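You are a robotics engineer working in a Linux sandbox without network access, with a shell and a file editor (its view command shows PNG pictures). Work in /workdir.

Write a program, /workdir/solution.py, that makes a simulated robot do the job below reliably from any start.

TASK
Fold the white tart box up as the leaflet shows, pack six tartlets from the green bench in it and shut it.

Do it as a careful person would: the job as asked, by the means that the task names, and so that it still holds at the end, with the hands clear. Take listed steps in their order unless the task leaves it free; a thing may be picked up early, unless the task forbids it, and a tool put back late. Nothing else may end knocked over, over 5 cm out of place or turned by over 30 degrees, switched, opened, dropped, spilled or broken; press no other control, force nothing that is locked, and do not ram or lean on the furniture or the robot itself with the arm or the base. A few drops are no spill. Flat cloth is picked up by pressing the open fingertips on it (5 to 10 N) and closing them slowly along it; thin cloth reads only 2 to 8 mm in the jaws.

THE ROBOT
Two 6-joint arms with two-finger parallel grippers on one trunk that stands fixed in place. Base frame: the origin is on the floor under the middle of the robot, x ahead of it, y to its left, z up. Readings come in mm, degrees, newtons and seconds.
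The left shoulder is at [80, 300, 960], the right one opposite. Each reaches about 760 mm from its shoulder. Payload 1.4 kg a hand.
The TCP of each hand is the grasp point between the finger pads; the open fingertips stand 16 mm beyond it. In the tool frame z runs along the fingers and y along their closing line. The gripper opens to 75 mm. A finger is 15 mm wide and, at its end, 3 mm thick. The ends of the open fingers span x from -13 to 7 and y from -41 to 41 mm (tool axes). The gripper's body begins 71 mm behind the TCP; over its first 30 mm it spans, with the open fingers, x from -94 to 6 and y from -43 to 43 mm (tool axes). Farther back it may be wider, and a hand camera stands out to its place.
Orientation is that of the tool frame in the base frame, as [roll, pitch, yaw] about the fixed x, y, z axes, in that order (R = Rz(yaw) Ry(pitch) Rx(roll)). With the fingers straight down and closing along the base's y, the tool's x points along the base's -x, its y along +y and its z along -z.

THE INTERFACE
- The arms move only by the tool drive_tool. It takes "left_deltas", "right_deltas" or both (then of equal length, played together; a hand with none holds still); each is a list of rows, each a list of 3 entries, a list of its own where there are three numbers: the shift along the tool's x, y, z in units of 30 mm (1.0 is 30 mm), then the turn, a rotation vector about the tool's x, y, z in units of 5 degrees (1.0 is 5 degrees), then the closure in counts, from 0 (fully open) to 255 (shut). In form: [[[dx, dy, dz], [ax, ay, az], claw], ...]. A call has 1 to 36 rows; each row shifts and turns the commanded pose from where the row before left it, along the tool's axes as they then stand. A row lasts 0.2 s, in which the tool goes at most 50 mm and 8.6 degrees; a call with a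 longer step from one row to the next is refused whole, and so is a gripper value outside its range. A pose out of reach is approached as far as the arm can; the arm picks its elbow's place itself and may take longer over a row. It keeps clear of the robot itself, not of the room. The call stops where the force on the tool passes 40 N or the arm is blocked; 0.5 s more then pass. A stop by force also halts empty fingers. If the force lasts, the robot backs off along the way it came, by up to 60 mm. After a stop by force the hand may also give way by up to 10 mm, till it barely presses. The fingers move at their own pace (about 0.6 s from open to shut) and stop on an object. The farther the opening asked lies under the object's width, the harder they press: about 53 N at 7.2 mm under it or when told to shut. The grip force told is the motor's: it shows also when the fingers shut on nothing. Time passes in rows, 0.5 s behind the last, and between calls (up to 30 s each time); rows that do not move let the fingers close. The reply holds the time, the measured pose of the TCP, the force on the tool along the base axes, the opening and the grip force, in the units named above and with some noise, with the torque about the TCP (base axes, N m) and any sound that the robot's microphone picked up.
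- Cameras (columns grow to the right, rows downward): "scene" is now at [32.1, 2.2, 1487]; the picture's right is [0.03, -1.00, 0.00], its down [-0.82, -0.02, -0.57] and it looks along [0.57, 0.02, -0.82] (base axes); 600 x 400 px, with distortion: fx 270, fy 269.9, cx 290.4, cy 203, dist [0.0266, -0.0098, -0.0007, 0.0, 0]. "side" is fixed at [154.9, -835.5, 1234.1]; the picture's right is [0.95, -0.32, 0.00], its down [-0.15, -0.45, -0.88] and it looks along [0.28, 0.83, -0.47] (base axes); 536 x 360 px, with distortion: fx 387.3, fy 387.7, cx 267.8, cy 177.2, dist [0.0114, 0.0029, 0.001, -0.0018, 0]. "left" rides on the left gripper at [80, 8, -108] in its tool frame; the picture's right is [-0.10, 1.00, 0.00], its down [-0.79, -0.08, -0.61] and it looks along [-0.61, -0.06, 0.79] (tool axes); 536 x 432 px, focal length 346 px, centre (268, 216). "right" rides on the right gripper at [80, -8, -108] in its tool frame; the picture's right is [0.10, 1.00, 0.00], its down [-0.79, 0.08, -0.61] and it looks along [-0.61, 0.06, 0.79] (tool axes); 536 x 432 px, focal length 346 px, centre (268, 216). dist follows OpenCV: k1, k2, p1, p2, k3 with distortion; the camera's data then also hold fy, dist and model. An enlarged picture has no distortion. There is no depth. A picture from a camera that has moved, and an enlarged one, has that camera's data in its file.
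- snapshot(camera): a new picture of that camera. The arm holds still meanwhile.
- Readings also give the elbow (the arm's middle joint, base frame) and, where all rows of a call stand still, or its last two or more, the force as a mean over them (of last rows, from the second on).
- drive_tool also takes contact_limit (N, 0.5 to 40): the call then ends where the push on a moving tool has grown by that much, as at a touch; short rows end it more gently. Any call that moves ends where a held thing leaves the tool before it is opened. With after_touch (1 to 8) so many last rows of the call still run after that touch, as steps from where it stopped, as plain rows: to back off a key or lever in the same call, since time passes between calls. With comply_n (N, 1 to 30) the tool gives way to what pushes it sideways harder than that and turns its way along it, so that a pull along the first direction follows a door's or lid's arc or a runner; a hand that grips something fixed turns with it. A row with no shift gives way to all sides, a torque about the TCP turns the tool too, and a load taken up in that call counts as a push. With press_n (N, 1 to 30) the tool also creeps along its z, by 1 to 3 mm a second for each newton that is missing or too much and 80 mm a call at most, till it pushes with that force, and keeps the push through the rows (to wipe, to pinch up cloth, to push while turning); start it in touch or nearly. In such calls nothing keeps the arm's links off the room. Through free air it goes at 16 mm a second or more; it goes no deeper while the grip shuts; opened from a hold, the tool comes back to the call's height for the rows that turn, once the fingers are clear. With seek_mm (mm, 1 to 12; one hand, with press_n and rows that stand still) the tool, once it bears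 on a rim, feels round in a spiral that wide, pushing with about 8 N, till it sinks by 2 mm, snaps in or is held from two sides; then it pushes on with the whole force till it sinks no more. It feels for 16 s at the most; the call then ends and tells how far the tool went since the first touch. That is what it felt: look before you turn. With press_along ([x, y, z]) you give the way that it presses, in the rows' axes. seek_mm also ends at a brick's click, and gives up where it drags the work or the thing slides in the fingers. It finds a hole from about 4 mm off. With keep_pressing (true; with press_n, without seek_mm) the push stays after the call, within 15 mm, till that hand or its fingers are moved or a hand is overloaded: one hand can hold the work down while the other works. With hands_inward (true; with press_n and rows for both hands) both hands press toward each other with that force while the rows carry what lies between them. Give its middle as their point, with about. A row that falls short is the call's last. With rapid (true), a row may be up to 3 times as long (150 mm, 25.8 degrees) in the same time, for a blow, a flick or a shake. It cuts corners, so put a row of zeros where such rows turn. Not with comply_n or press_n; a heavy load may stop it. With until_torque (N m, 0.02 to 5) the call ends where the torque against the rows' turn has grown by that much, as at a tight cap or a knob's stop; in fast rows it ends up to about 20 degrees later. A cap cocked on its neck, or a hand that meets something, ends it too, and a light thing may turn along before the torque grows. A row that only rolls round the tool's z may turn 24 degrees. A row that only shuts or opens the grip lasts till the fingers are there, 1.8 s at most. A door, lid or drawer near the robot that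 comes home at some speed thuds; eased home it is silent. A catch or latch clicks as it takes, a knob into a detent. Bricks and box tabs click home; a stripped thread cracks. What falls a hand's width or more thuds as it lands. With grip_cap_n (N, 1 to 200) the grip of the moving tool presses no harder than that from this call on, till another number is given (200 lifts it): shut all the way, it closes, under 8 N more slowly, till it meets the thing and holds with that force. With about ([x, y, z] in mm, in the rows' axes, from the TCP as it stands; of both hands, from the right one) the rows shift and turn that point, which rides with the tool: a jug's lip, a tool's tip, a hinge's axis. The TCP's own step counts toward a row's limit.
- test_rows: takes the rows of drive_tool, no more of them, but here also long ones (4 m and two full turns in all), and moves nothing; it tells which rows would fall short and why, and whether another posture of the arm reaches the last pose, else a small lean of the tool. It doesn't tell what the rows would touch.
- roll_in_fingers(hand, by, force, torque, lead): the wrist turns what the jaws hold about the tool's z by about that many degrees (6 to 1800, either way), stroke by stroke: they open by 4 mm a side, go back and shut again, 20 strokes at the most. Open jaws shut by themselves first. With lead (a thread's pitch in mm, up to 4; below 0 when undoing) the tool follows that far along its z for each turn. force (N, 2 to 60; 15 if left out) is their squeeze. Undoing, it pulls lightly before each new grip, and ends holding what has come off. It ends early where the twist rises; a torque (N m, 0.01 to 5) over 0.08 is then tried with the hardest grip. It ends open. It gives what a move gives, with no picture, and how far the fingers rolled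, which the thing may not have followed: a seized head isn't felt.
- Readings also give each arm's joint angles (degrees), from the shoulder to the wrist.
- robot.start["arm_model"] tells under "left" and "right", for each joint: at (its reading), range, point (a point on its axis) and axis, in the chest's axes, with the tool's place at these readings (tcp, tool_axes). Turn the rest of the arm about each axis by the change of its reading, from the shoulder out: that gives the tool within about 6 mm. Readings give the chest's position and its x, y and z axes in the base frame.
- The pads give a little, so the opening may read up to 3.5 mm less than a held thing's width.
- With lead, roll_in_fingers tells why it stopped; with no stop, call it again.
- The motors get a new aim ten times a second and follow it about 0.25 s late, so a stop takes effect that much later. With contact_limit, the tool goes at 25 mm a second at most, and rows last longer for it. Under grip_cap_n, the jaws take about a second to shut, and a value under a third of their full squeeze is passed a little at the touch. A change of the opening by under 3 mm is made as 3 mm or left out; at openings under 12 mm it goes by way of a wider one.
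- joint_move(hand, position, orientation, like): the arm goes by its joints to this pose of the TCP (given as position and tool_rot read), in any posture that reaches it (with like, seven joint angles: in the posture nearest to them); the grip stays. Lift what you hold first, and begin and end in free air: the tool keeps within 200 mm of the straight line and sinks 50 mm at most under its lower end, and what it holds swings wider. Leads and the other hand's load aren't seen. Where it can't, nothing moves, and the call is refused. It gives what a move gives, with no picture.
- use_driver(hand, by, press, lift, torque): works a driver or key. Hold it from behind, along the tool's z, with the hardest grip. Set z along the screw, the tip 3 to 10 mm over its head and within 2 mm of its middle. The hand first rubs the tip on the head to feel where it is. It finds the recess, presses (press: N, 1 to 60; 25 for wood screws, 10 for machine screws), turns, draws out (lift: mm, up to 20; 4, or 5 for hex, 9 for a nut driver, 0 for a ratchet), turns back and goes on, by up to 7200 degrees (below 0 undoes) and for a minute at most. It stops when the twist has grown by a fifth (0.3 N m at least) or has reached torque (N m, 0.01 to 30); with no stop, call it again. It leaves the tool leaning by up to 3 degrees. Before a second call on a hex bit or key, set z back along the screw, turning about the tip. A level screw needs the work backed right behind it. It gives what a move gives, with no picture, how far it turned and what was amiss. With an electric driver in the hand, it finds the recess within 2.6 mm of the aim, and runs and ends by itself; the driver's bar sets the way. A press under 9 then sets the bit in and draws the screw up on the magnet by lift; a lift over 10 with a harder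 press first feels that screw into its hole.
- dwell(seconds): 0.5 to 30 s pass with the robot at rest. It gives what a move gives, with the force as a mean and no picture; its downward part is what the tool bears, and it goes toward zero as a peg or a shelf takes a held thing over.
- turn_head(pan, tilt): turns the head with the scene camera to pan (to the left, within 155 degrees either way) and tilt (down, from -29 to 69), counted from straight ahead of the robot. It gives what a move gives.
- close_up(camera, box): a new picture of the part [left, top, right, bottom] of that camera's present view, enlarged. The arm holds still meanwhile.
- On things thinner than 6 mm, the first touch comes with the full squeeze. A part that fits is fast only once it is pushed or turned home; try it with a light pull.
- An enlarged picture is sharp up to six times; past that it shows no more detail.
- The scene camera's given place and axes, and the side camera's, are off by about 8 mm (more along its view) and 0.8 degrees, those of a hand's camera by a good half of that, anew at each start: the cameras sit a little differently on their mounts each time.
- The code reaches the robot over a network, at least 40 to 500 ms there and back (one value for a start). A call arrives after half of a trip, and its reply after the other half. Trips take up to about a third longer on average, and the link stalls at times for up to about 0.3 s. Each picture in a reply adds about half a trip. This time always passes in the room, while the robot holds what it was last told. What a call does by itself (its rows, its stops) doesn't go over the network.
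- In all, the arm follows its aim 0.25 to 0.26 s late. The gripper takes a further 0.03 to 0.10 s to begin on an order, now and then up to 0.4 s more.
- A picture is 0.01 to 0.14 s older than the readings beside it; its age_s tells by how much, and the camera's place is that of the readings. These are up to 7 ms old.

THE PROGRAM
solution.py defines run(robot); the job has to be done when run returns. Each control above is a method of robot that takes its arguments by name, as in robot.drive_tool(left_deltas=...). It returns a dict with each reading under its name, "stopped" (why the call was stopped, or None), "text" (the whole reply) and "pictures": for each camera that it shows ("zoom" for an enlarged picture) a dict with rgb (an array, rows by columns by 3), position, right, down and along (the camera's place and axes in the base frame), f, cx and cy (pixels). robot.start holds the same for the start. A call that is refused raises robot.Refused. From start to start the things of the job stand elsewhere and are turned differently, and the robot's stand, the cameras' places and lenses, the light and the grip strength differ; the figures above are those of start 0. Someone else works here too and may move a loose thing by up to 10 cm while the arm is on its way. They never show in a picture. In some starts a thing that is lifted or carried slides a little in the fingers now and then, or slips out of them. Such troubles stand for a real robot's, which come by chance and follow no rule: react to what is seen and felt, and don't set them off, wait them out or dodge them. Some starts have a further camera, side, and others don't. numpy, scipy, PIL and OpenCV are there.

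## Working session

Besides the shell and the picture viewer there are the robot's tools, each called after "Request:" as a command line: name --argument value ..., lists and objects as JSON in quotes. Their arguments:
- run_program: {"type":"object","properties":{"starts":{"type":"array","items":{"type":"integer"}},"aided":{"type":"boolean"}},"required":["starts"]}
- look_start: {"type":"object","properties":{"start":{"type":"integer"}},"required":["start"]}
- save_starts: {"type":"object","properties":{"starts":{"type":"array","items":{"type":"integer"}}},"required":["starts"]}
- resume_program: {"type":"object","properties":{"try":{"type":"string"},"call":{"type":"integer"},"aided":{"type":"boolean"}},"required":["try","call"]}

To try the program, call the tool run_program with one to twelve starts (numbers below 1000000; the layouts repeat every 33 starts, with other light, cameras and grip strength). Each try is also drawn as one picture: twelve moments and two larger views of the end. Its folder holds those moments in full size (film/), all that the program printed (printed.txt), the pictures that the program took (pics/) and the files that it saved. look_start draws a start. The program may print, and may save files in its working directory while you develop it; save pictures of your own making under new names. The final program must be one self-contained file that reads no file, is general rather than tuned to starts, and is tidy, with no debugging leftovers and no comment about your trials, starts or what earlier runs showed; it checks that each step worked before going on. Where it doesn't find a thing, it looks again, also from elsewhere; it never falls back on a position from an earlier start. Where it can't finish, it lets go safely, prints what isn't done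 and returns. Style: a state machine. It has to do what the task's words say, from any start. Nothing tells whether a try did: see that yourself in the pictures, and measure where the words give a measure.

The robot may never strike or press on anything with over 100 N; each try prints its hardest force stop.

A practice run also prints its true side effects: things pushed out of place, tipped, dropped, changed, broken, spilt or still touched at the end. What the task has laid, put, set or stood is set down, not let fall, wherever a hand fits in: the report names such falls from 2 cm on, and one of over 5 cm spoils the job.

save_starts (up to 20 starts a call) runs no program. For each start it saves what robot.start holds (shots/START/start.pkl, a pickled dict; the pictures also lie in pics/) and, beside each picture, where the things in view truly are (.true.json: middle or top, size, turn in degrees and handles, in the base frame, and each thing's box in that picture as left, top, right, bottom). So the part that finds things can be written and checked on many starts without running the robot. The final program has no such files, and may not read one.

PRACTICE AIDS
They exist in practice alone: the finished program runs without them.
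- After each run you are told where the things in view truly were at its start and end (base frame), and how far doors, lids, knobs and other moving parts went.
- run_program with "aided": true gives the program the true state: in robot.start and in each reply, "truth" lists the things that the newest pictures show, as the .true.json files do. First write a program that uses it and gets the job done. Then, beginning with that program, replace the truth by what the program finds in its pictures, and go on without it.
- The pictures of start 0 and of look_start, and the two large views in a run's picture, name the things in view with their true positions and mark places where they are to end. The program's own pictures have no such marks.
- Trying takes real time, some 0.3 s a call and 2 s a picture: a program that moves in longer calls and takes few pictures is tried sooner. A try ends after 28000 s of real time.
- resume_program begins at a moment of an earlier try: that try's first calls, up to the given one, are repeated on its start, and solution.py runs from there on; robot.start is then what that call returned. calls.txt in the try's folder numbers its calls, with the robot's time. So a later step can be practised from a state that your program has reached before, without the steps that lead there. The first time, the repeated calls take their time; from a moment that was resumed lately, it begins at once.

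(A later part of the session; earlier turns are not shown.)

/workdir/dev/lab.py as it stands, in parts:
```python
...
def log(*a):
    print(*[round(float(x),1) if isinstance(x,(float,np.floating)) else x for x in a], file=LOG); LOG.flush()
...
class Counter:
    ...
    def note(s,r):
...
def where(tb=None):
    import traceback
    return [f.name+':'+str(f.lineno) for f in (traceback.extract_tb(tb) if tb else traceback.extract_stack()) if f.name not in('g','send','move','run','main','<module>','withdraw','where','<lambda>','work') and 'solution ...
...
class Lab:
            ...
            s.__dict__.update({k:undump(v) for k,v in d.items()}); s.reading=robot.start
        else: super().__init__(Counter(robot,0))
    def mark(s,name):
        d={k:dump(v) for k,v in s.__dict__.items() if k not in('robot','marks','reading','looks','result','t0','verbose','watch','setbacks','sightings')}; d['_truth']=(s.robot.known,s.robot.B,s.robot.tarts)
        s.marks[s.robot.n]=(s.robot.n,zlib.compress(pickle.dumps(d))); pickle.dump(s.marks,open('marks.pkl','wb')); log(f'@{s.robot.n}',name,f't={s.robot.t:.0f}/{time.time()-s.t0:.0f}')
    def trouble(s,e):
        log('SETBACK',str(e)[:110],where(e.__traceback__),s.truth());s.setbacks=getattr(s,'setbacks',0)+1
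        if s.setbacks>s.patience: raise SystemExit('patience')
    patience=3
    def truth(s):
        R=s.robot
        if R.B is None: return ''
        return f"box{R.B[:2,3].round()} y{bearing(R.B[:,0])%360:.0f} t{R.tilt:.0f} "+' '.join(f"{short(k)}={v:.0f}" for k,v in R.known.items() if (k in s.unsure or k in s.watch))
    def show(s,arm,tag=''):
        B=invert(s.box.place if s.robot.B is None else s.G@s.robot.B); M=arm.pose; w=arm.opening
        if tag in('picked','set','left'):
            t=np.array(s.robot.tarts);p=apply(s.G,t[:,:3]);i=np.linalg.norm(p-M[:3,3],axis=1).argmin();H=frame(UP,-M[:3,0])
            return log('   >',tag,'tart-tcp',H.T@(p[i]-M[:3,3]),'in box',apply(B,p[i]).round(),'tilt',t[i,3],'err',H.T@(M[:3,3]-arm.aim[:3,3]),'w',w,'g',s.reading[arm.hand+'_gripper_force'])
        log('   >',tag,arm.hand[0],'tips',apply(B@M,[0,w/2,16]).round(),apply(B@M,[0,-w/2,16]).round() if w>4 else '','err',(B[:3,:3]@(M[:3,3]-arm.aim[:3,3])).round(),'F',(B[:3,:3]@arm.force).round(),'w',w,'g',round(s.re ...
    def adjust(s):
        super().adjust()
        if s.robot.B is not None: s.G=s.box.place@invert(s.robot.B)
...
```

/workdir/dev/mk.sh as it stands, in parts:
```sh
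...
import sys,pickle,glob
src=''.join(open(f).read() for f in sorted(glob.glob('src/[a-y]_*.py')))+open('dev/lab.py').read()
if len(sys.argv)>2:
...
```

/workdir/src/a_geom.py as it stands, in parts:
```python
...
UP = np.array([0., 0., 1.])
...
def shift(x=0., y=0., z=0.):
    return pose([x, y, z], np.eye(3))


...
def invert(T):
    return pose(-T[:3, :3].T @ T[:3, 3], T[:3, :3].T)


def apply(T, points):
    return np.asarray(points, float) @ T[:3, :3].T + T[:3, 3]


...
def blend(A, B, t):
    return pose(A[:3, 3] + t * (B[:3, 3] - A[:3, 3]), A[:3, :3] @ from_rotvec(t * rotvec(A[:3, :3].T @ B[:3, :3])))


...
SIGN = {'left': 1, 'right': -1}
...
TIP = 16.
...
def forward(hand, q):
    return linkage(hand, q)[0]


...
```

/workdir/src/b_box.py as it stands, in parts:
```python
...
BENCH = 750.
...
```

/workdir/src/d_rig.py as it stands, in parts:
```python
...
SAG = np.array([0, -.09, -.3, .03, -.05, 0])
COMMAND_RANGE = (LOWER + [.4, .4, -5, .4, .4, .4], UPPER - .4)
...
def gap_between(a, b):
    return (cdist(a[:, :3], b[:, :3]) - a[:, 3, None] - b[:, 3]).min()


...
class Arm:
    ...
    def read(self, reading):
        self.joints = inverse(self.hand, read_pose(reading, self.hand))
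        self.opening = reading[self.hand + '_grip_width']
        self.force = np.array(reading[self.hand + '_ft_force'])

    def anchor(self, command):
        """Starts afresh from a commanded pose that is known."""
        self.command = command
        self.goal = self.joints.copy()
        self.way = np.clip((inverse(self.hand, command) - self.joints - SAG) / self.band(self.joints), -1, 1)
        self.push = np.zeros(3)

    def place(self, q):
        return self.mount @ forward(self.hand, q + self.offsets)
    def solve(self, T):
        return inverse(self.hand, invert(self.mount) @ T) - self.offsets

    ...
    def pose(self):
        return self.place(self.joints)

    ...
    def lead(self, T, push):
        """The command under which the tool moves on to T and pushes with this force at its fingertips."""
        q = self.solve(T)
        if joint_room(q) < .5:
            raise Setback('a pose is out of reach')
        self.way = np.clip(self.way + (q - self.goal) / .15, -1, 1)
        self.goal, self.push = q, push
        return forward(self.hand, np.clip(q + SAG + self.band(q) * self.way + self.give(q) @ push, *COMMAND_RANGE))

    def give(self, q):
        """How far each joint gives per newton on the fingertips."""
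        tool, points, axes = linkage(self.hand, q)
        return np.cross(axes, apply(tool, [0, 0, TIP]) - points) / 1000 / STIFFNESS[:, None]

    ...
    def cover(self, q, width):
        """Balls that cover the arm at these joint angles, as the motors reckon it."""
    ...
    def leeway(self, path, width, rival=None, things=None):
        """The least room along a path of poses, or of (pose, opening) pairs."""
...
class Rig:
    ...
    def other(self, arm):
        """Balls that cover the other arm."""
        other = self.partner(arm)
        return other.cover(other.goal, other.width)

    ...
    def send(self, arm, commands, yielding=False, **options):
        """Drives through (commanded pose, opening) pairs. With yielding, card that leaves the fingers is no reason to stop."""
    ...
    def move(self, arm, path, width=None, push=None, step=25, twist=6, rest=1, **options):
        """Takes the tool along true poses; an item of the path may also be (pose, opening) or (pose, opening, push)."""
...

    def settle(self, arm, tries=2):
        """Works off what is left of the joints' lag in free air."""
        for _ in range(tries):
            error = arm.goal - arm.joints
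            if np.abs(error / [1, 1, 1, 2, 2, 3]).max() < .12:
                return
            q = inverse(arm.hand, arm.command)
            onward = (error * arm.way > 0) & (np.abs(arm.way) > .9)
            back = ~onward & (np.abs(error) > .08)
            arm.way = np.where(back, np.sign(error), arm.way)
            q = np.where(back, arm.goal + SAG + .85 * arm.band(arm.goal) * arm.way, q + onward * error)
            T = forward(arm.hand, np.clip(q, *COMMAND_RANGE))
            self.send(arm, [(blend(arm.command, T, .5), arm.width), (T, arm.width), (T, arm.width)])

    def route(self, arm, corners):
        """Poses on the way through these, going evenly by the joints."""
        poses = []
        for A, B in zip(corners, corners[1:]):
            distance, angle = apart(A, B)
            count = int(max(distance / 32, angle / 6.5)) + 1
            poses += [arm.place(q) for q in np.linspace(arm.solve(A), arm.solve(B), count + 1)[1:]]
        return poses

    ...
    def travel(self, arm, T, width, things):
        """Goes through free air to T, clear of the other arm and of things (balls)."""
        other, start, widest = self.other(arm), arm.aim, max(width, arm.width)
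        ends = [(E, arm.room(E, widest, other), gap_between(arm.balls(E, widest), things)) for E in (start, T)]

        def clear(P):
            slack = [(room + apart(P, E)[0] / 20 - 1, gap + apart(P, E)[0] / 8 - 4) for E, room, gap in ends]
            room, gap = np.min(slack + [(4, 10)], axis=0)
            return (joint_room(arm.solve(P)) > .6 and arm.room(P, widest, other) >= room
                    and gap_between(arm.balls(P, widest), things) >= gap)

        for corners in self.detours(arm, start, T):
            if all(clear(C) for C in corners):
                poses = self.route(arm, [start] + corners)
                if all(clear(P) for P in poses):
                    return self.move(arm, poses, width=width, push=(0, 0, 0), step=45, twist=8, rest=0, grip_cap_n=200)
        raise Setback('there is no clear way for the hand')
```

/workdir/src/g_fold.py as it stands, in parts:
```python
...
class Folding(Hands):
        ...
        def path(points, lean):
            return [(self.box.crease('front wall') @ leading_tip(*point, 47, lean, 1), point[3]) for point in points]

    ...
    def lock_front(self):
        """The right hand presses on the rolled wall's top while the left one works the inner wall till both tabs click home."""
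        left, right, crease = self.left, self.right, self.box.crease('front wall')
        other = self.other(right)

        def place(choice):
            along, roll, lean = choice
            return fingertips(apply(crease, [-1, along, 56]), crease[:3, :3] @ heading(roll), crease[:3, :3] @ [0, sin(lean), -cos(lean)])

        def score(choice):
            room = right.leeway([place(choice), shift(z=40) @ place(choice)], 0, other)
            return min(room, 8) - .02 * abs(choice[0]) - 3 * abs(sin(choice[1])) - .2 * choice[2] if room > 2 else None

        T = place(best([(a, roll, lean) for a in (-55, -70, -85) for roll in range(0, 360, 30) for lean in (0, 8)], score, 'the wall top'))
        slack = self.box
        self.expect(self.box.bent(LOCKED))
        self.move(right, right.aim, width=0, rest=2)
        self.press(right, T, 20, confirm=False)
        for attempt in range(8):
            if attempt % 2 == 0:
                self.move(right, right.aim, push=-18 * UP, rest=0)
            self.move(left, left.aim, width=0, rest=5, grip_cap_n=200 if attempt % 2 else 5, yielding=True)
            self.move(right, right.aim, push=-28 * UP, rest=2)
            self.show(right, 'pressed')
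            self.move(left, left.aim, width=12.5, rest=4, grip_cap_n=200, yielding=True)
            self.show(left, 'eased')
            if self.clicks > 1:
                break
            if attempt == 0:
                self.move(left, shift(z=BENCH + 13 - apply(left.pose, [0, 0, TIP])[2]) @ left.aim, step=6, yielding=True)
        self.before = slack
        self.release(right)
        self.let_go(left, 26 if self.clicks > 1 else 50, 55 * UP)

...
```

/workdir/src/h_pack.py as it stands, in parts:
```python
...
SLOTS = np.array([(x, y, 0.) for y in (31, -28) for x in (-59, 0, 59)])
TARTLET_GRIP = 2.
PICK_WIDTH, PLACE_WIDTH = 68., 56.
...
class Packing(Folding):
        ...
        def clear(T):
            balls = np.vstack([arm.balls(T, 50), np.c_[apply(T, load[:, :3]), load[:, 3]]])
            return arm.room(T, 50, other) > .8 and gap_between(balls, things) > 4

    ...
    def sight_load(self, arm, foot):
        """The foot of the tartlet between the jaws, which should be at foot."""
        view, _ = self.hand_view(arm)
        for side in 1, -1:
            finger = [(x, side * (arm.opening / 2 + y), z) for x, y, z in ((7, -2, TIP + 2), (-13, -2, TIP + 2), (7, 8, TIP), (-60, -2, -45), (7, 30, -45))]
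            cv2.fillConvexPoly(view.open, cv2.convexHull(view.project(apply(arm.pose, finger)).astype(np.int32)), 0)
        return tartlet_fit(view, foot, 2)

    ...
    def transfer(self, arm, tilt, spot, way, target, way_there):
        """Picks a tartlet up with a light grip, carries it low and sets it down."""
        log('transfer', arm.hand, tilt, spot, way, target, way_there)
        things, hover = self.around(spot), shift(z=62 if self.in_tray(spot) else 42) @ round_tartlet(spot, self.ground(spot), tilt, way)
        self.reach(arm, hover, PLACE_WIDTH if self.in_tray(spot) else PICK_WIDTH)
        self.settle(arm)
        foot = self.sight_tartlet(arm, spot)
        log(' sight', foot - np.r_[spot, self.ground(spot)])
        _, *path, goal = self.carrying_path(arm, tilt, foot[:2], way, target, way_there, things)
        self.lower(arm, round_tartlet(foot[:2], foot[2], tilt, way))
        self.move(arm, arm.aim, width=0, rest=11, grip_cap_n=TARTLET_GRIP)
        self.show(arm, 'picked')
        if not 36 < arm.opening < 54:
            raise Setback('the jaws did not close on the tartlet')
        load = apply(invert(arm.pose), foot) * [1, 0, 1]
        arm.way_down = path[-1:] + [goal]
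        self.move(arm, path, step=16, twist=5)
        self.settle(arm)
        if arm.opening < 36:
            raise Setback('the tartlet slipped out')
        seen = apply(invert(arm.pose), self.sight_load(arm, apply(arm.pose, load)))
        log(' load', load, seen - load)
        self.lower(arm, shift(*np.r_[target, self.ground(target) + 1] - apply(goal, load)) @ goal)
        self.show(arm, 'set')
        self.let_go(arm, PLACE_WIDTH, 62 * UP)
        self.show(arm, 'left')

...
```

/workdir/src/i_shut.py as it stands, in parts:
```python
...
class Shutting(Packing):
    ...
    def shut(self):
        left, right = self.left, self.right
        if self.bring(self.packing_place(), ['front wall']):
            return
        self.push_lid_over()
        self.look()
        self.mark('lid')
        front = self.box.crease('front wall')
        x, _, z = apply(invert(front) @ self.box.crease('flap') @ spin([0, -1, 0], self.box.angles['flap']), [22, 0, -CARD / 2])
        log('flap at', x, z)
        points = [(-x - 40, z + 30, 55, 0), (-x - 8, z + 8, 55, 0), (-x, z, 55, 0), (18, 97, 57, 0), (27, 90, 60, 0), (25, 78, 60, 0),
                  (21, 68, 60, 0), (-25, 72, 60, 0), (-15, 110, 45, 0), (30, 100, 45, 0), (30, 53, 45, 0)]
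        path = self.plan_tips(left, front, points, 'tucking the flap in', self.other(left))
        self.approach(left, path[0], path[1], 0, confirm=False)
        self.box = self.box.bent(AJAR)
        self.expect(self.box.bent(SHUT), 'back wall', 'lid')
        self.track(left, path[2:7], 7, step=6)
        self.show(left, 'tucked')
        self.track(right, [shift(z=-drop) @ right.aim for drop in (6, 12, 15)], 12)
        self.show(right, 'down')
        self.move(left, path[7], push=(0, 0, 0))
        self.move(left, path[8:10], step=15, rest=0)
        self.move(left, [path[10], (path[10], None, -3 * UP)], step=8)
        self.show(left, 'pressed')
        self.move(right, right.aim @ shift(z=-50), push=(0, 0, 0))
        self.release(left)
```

View /workdir/m.png

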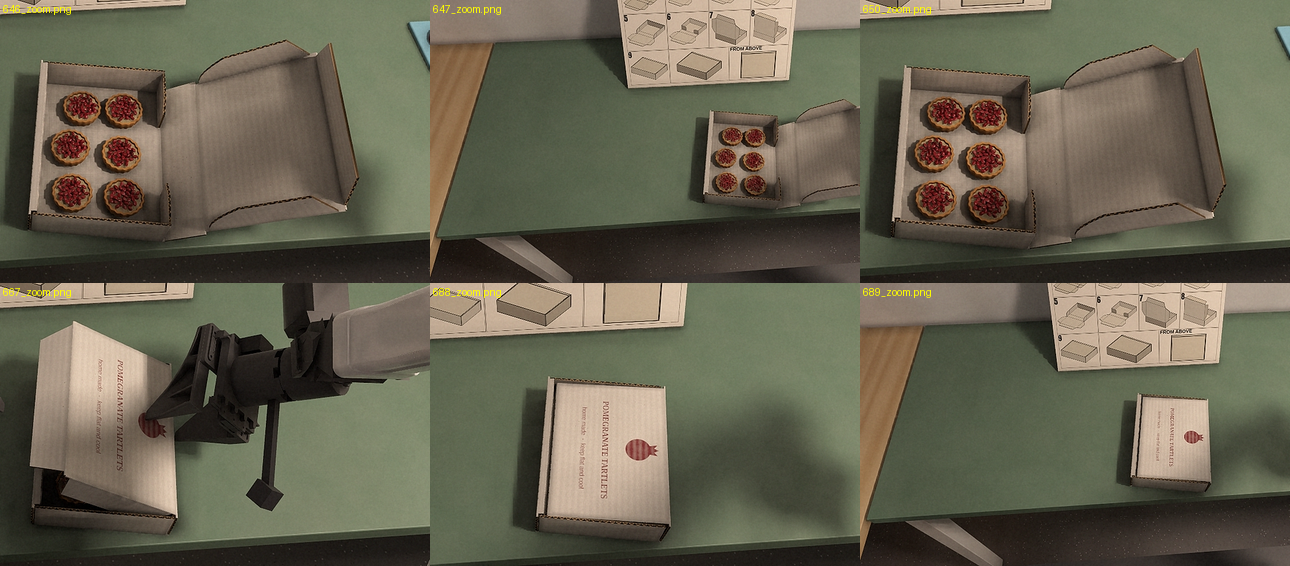

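```bash
cd /workdir; python3 - <<'E'
s=open('src/d_rig.py').read()
s=s.replace("""        self.push = np.zeros(3)

    def place""","""        self.push, self.trim = np.zeros(3), np.zeros((2, 6))

    def place""")
s=s.replace("""        return forward(self.hand, np.clip(q + SAG + self.band(q) * self.way + self.give(q) @ push, *COMMAND_RANGE))
""","""        ahead = (self.band(q) + np.where(self.way > 0, *self.trim)) * self.way
        return forward(self.hand, np.clip(q + SAG + ahead + self.give(q) @ push, *COMMAND_RANGE))
""")
old=s[s.index("    def settle("):s.index("    def route(")]
new='''    def settle(self, arm, tries=2):
        """Works off what is left of the joints' lag in free air, and trims their lead for the moves that follow."""
        for _ in range(tries):
            error, band = arm.goal - arm.joints, arm.band(arm.goal)
            self.note(arm, error, band)
            if np.abs(error / [1, 1, 1, 2, 2, 3]).max() < .12:
                return
            lacking = np.where(np.abs(arm.way) > .9, error * np.sign(arm.way), 0)
            arm.trim += np.where([arm.way > 0, arm.way < 0], lacking, np.minimum(lacking, 0))
            arm.trim = np.clip(arm.trim, -.8 * band, .8 * band)
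            arm.way = np.where((lacking <= 0) & (np.abs(error) > .08), np.sign(error), arm.way)
            T = arm.lead(arm.aim, arm.push)
            self.send(arm, [(blend(arm.command, T, .5), arm.width), (T, arm.width), (T, arm.width)])

'''
s=s.replace(old,new)
s=s.replace("""                if all(clear(P) for P in poses):
""","""                if all(clear(P) for P in poses):
                    arm.trim[:] = 0
""")
open('src/d_rig.py','w').write(s)

s=open('src/h_pack.py').read()
s=s.replace("TARTLET_GRIP = 2.","TARTLET_GRIP = 1.7")
s=s.replace("""        seen = apply(invert(arm.pose), self.sight_load(arm, apply(arm.pose, load)))
        log(' load', load, seen - load)
""","""        slide = (self.sight_load(arm, apply(arm.pose, load)) - apply(arm.pose, load)) * [1, 1, 0]
        load += arm.pose[:3, :3].T @ slide * np.clip(np.linalg.norm(slide) / 10, .5, 1)
        log(' load', load, slide)
""")
open('src/h_pack.py','w').write(s)

s=open('src/i_shut.py').read()
s=s.replace("(30, 100, 45, 0), (30, 53, 45, 0)]","(30, 100, 45, 0), (30, 58, 45, 0), (30, 51, 45, 0)]")
s=s.replace("""        self.move(left, [path[10], (path[10], None, -3 * UP)], step=8)
""","""        self.move(left, path[10], step=8)
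        for depth in range(2, 26, 2):
            if left.pose[2, 3] < path[11][2, 3] + 1.5:
                break
            self.move(left, shift(z=-depth) @ path[10])
""")
open('src/i_shut.py','w').write(s)

s=open('src/g_fold.py').read()
s=s.replace("""            room = right.leeway([place(choice), shift(z=40) @ place(choice)], 0, other)
            return min(room, 8)""","""            room, q = right.leeway([place(choice), shift(z=40) @ place(choice)], 0, other), right.solve(place(choice))
            room = min(room, gap_between(right.cover(q + right.give(q) @ (-30 * UP), 0), other) / 3 + 2)
            return min(room, 8)""")
s=s.replace("""        other = self.other(right)

        def place(choice):
            along, roll, lean = choice""","""        other = np.vstack([left.cover(q, 12) for q in (left.goal, left.joints)])

        def place(choice):
            along, roll, lean = choice""")
s=s.replace("""        for attempt in range(8):
            if attempt % 2 == 0:""","""        for attempt in range(8):
            if self.clicks > 1:
                break
            if attempt == 1:
                self.move(left, shift(z=BENCH + 13 - apply(left.pose, [0, 0, TIP])[2]) @ left.aim, step=6, yielding=True)
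            if attempt % 2 == 0:""")
s=s.replace("""            self.show(left, 'eased')
            if self.clicks > 1:
                break
            if attempt == 0:
                self.move(left, shift(z=BENCH + 13 - apply(left.pose, [0, 0, TIP])[2]) @ left.aim, step=6, yielding=True)
""","""            self.show(left, 'eased')
""")
open('src/g_fold.py','w').write(s)
s=open('dev/lab.py').read()
s=s.replace("    def adjust(s):","""    def note(s,arm,error,band):
        open('settle.txt','a').write(' '.join(map(str,[SIGN[arm.hand],*np.r_[arm.goal,error,band,arm.way,arm.trim.ravel()].round(2)]))+'\\n')
    def adjust(s):""")
s=s.replace("patience=3","patience=5")
open('dev/lab.py','w').write(s)
E
cat dev/dry.py | head -60; dev/mk.sh; timeout 200 python3 dev/dry.py 2 | tail -8
```

```text
# kinematic dry run of the whole job over saved layouts: arms go where they are told, looks return what is expected
import glob,sys,json,pickle,time,traceback
exec(''.join(open(f).read() for f in sorted(glob.glob('/workdir/src/[a-y]_*.py'))))
np.set_printoptions(precision=0,suppress=True,linewidth=200)
V='-v' in sys.argv
def log(*a):
    if V: print('   ',*[round(float(x),1) if isinstance(x,(float,np.floating)) else x for x in a])
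EDGE=json.load(open('/workdir/dev/edges.json'))
class Fake:
    class Refused(Exception): pass
    def __getattr__(s,k): return lambda **kw:{'text':''}
class Dry(Job):
    def __init__(s,n):
        r=Fake();r.start=pickle.load(open(f'/workdir/shots/{n}/start.pkl','rb'));super().__init__(r);s.n=n;s.rows=0;s.bad=[]
    def send(s,arm,commands,**k):
        arm.joints=arm.goal.copy();s.rows+=len(commands)+3
        if k.get('grip_cap_n')==TARTLET_GRIP: s.hold=48
        if k.get('grip_cap_n')==15: s.hold=50
        if k.get('grip_cap_n')==200: s.hold=2.2
        if k.get('grip_cap_n')==5: s.clicks=2
        arm.opening=max(arm.width,getattr(s,'hold',2.2))
    def jump(s,arm,T): arm.goal=arm.joints=arm.solve(T);arm.adrift=False
    def take(s,r):pass
    def show(s,*a):pass
    def mark(s,n):log('@',n)
    def confirm(s):pass
    def find_tartlets(s):pass
    def sight_tartlet(s,arm,spot,g):return spot
    def look(s,lifted=False): s.before,s.unsure=None,()
    def prise(s,name,lifts,*a):
        super().prise(name,lifts,*a);s.box=s.box.bent({lifts:max(s.box.angles[lifts],23)})
    def transfer(s,*a):
        super().transfer(*a);s.tartlets=[t if t is not a[2] else a[4].copy() for t in s.tartlets];s.moves.append(a[0].hand[0]+str(a[1])+('' if s.in_tray(a[4]) else 'b'))
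    def trouble(s,e):
        s.bad.append((s.states()[s.state].goal,str(e),[f.name for f in traceback.extract_tb(e.__traceback__)][1:4]));raise SystemExit
    def survey(s):
        t=json.load(open(glob.glob(f'/workdir/shots/{s.n}/pics/*scene*.true.json')[0]));t=t if isinstance(t,list) else t.get('things',t)
        b=[x for x in t if x['name']=='white tart box'][0];s.box=Box(lying(*b['centre'][:2],b['yaw']));s.moves=[]
        s.tartlets=[np.array(x['centre'][:2]) for x in t if x['name']=='tartlet'];s.edge,fence=EDGE[str(s.n)]
        s.left.fence=s.right.fence=np.where(np.abs(PLAN_Y-b['centre'][1])<230,fence,s.edge+550)
        s.bench=(PLAN_X[:,None]>s.edge)&(PLAN_X[:,None]<s.left.fence)&(PLAN_Y<480);s.surveyed=True
_print=print
def print(*a):
    if not str(a[0]).startswith(('Setback','The box')): _print(*a)
for n in [int(a) for a in sys.argv[1:] if a.isdigit()] or range(20):
    s=Dry(n);t=time.time()
    try: s.work()
    except SystemExit: pass
    print(n,EDGE[str(n)],f'{time.time()-t:.0f}s rows {s.rows}',' '.join(s.moves),s.bad or 'ok')Traceback (most recent call last):
  File "/workdir/dev/dry.py", line 47, in <module>
    try: s.work()
         ~~~~~~^^
  File "<string>", line 1921, in work
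  File "<string>", line 1311, in raise_side
  File "/workdir/dev/dry.py", line 31, in prise
    super().prise(name,lifts,*a);s.box=s.box.bent({lifts:max(s.box.angles[lifts],23)})
    ~~~~~~~~~~~~~^^^^^^^^^^^^^^^
  File "<string>", line 1265, in prise
  File "<string>", line 1129, in approach
  File "<string>", line 738, in settle
AttributeError: 'Dry' object has no attribute 'note'. Did you mean: 'route'?
```

```bash
cd /workdir; sed -i 's/    def show(s,\*a):pass/    def show(s,*a):pass\n    def note(s,*a):pass\n    def sight_load(s,arm,foot):return foot/; s/def sight_tartlet(s,arm,spot,g):return spot/def sight_tartlet(s,arm,spot):return np.r_[spot,s.ground(spot)]/' dev/dry.py; timeout 300 python3 dev/dry.py 2 | tail -8
```

```text
2 [338, 698] 8s rows 1720  [('folding the near back ear', 'no pose of the hand will do for holding the box', ['fold_back_ear', 'plan_grip', 'best'])]
```

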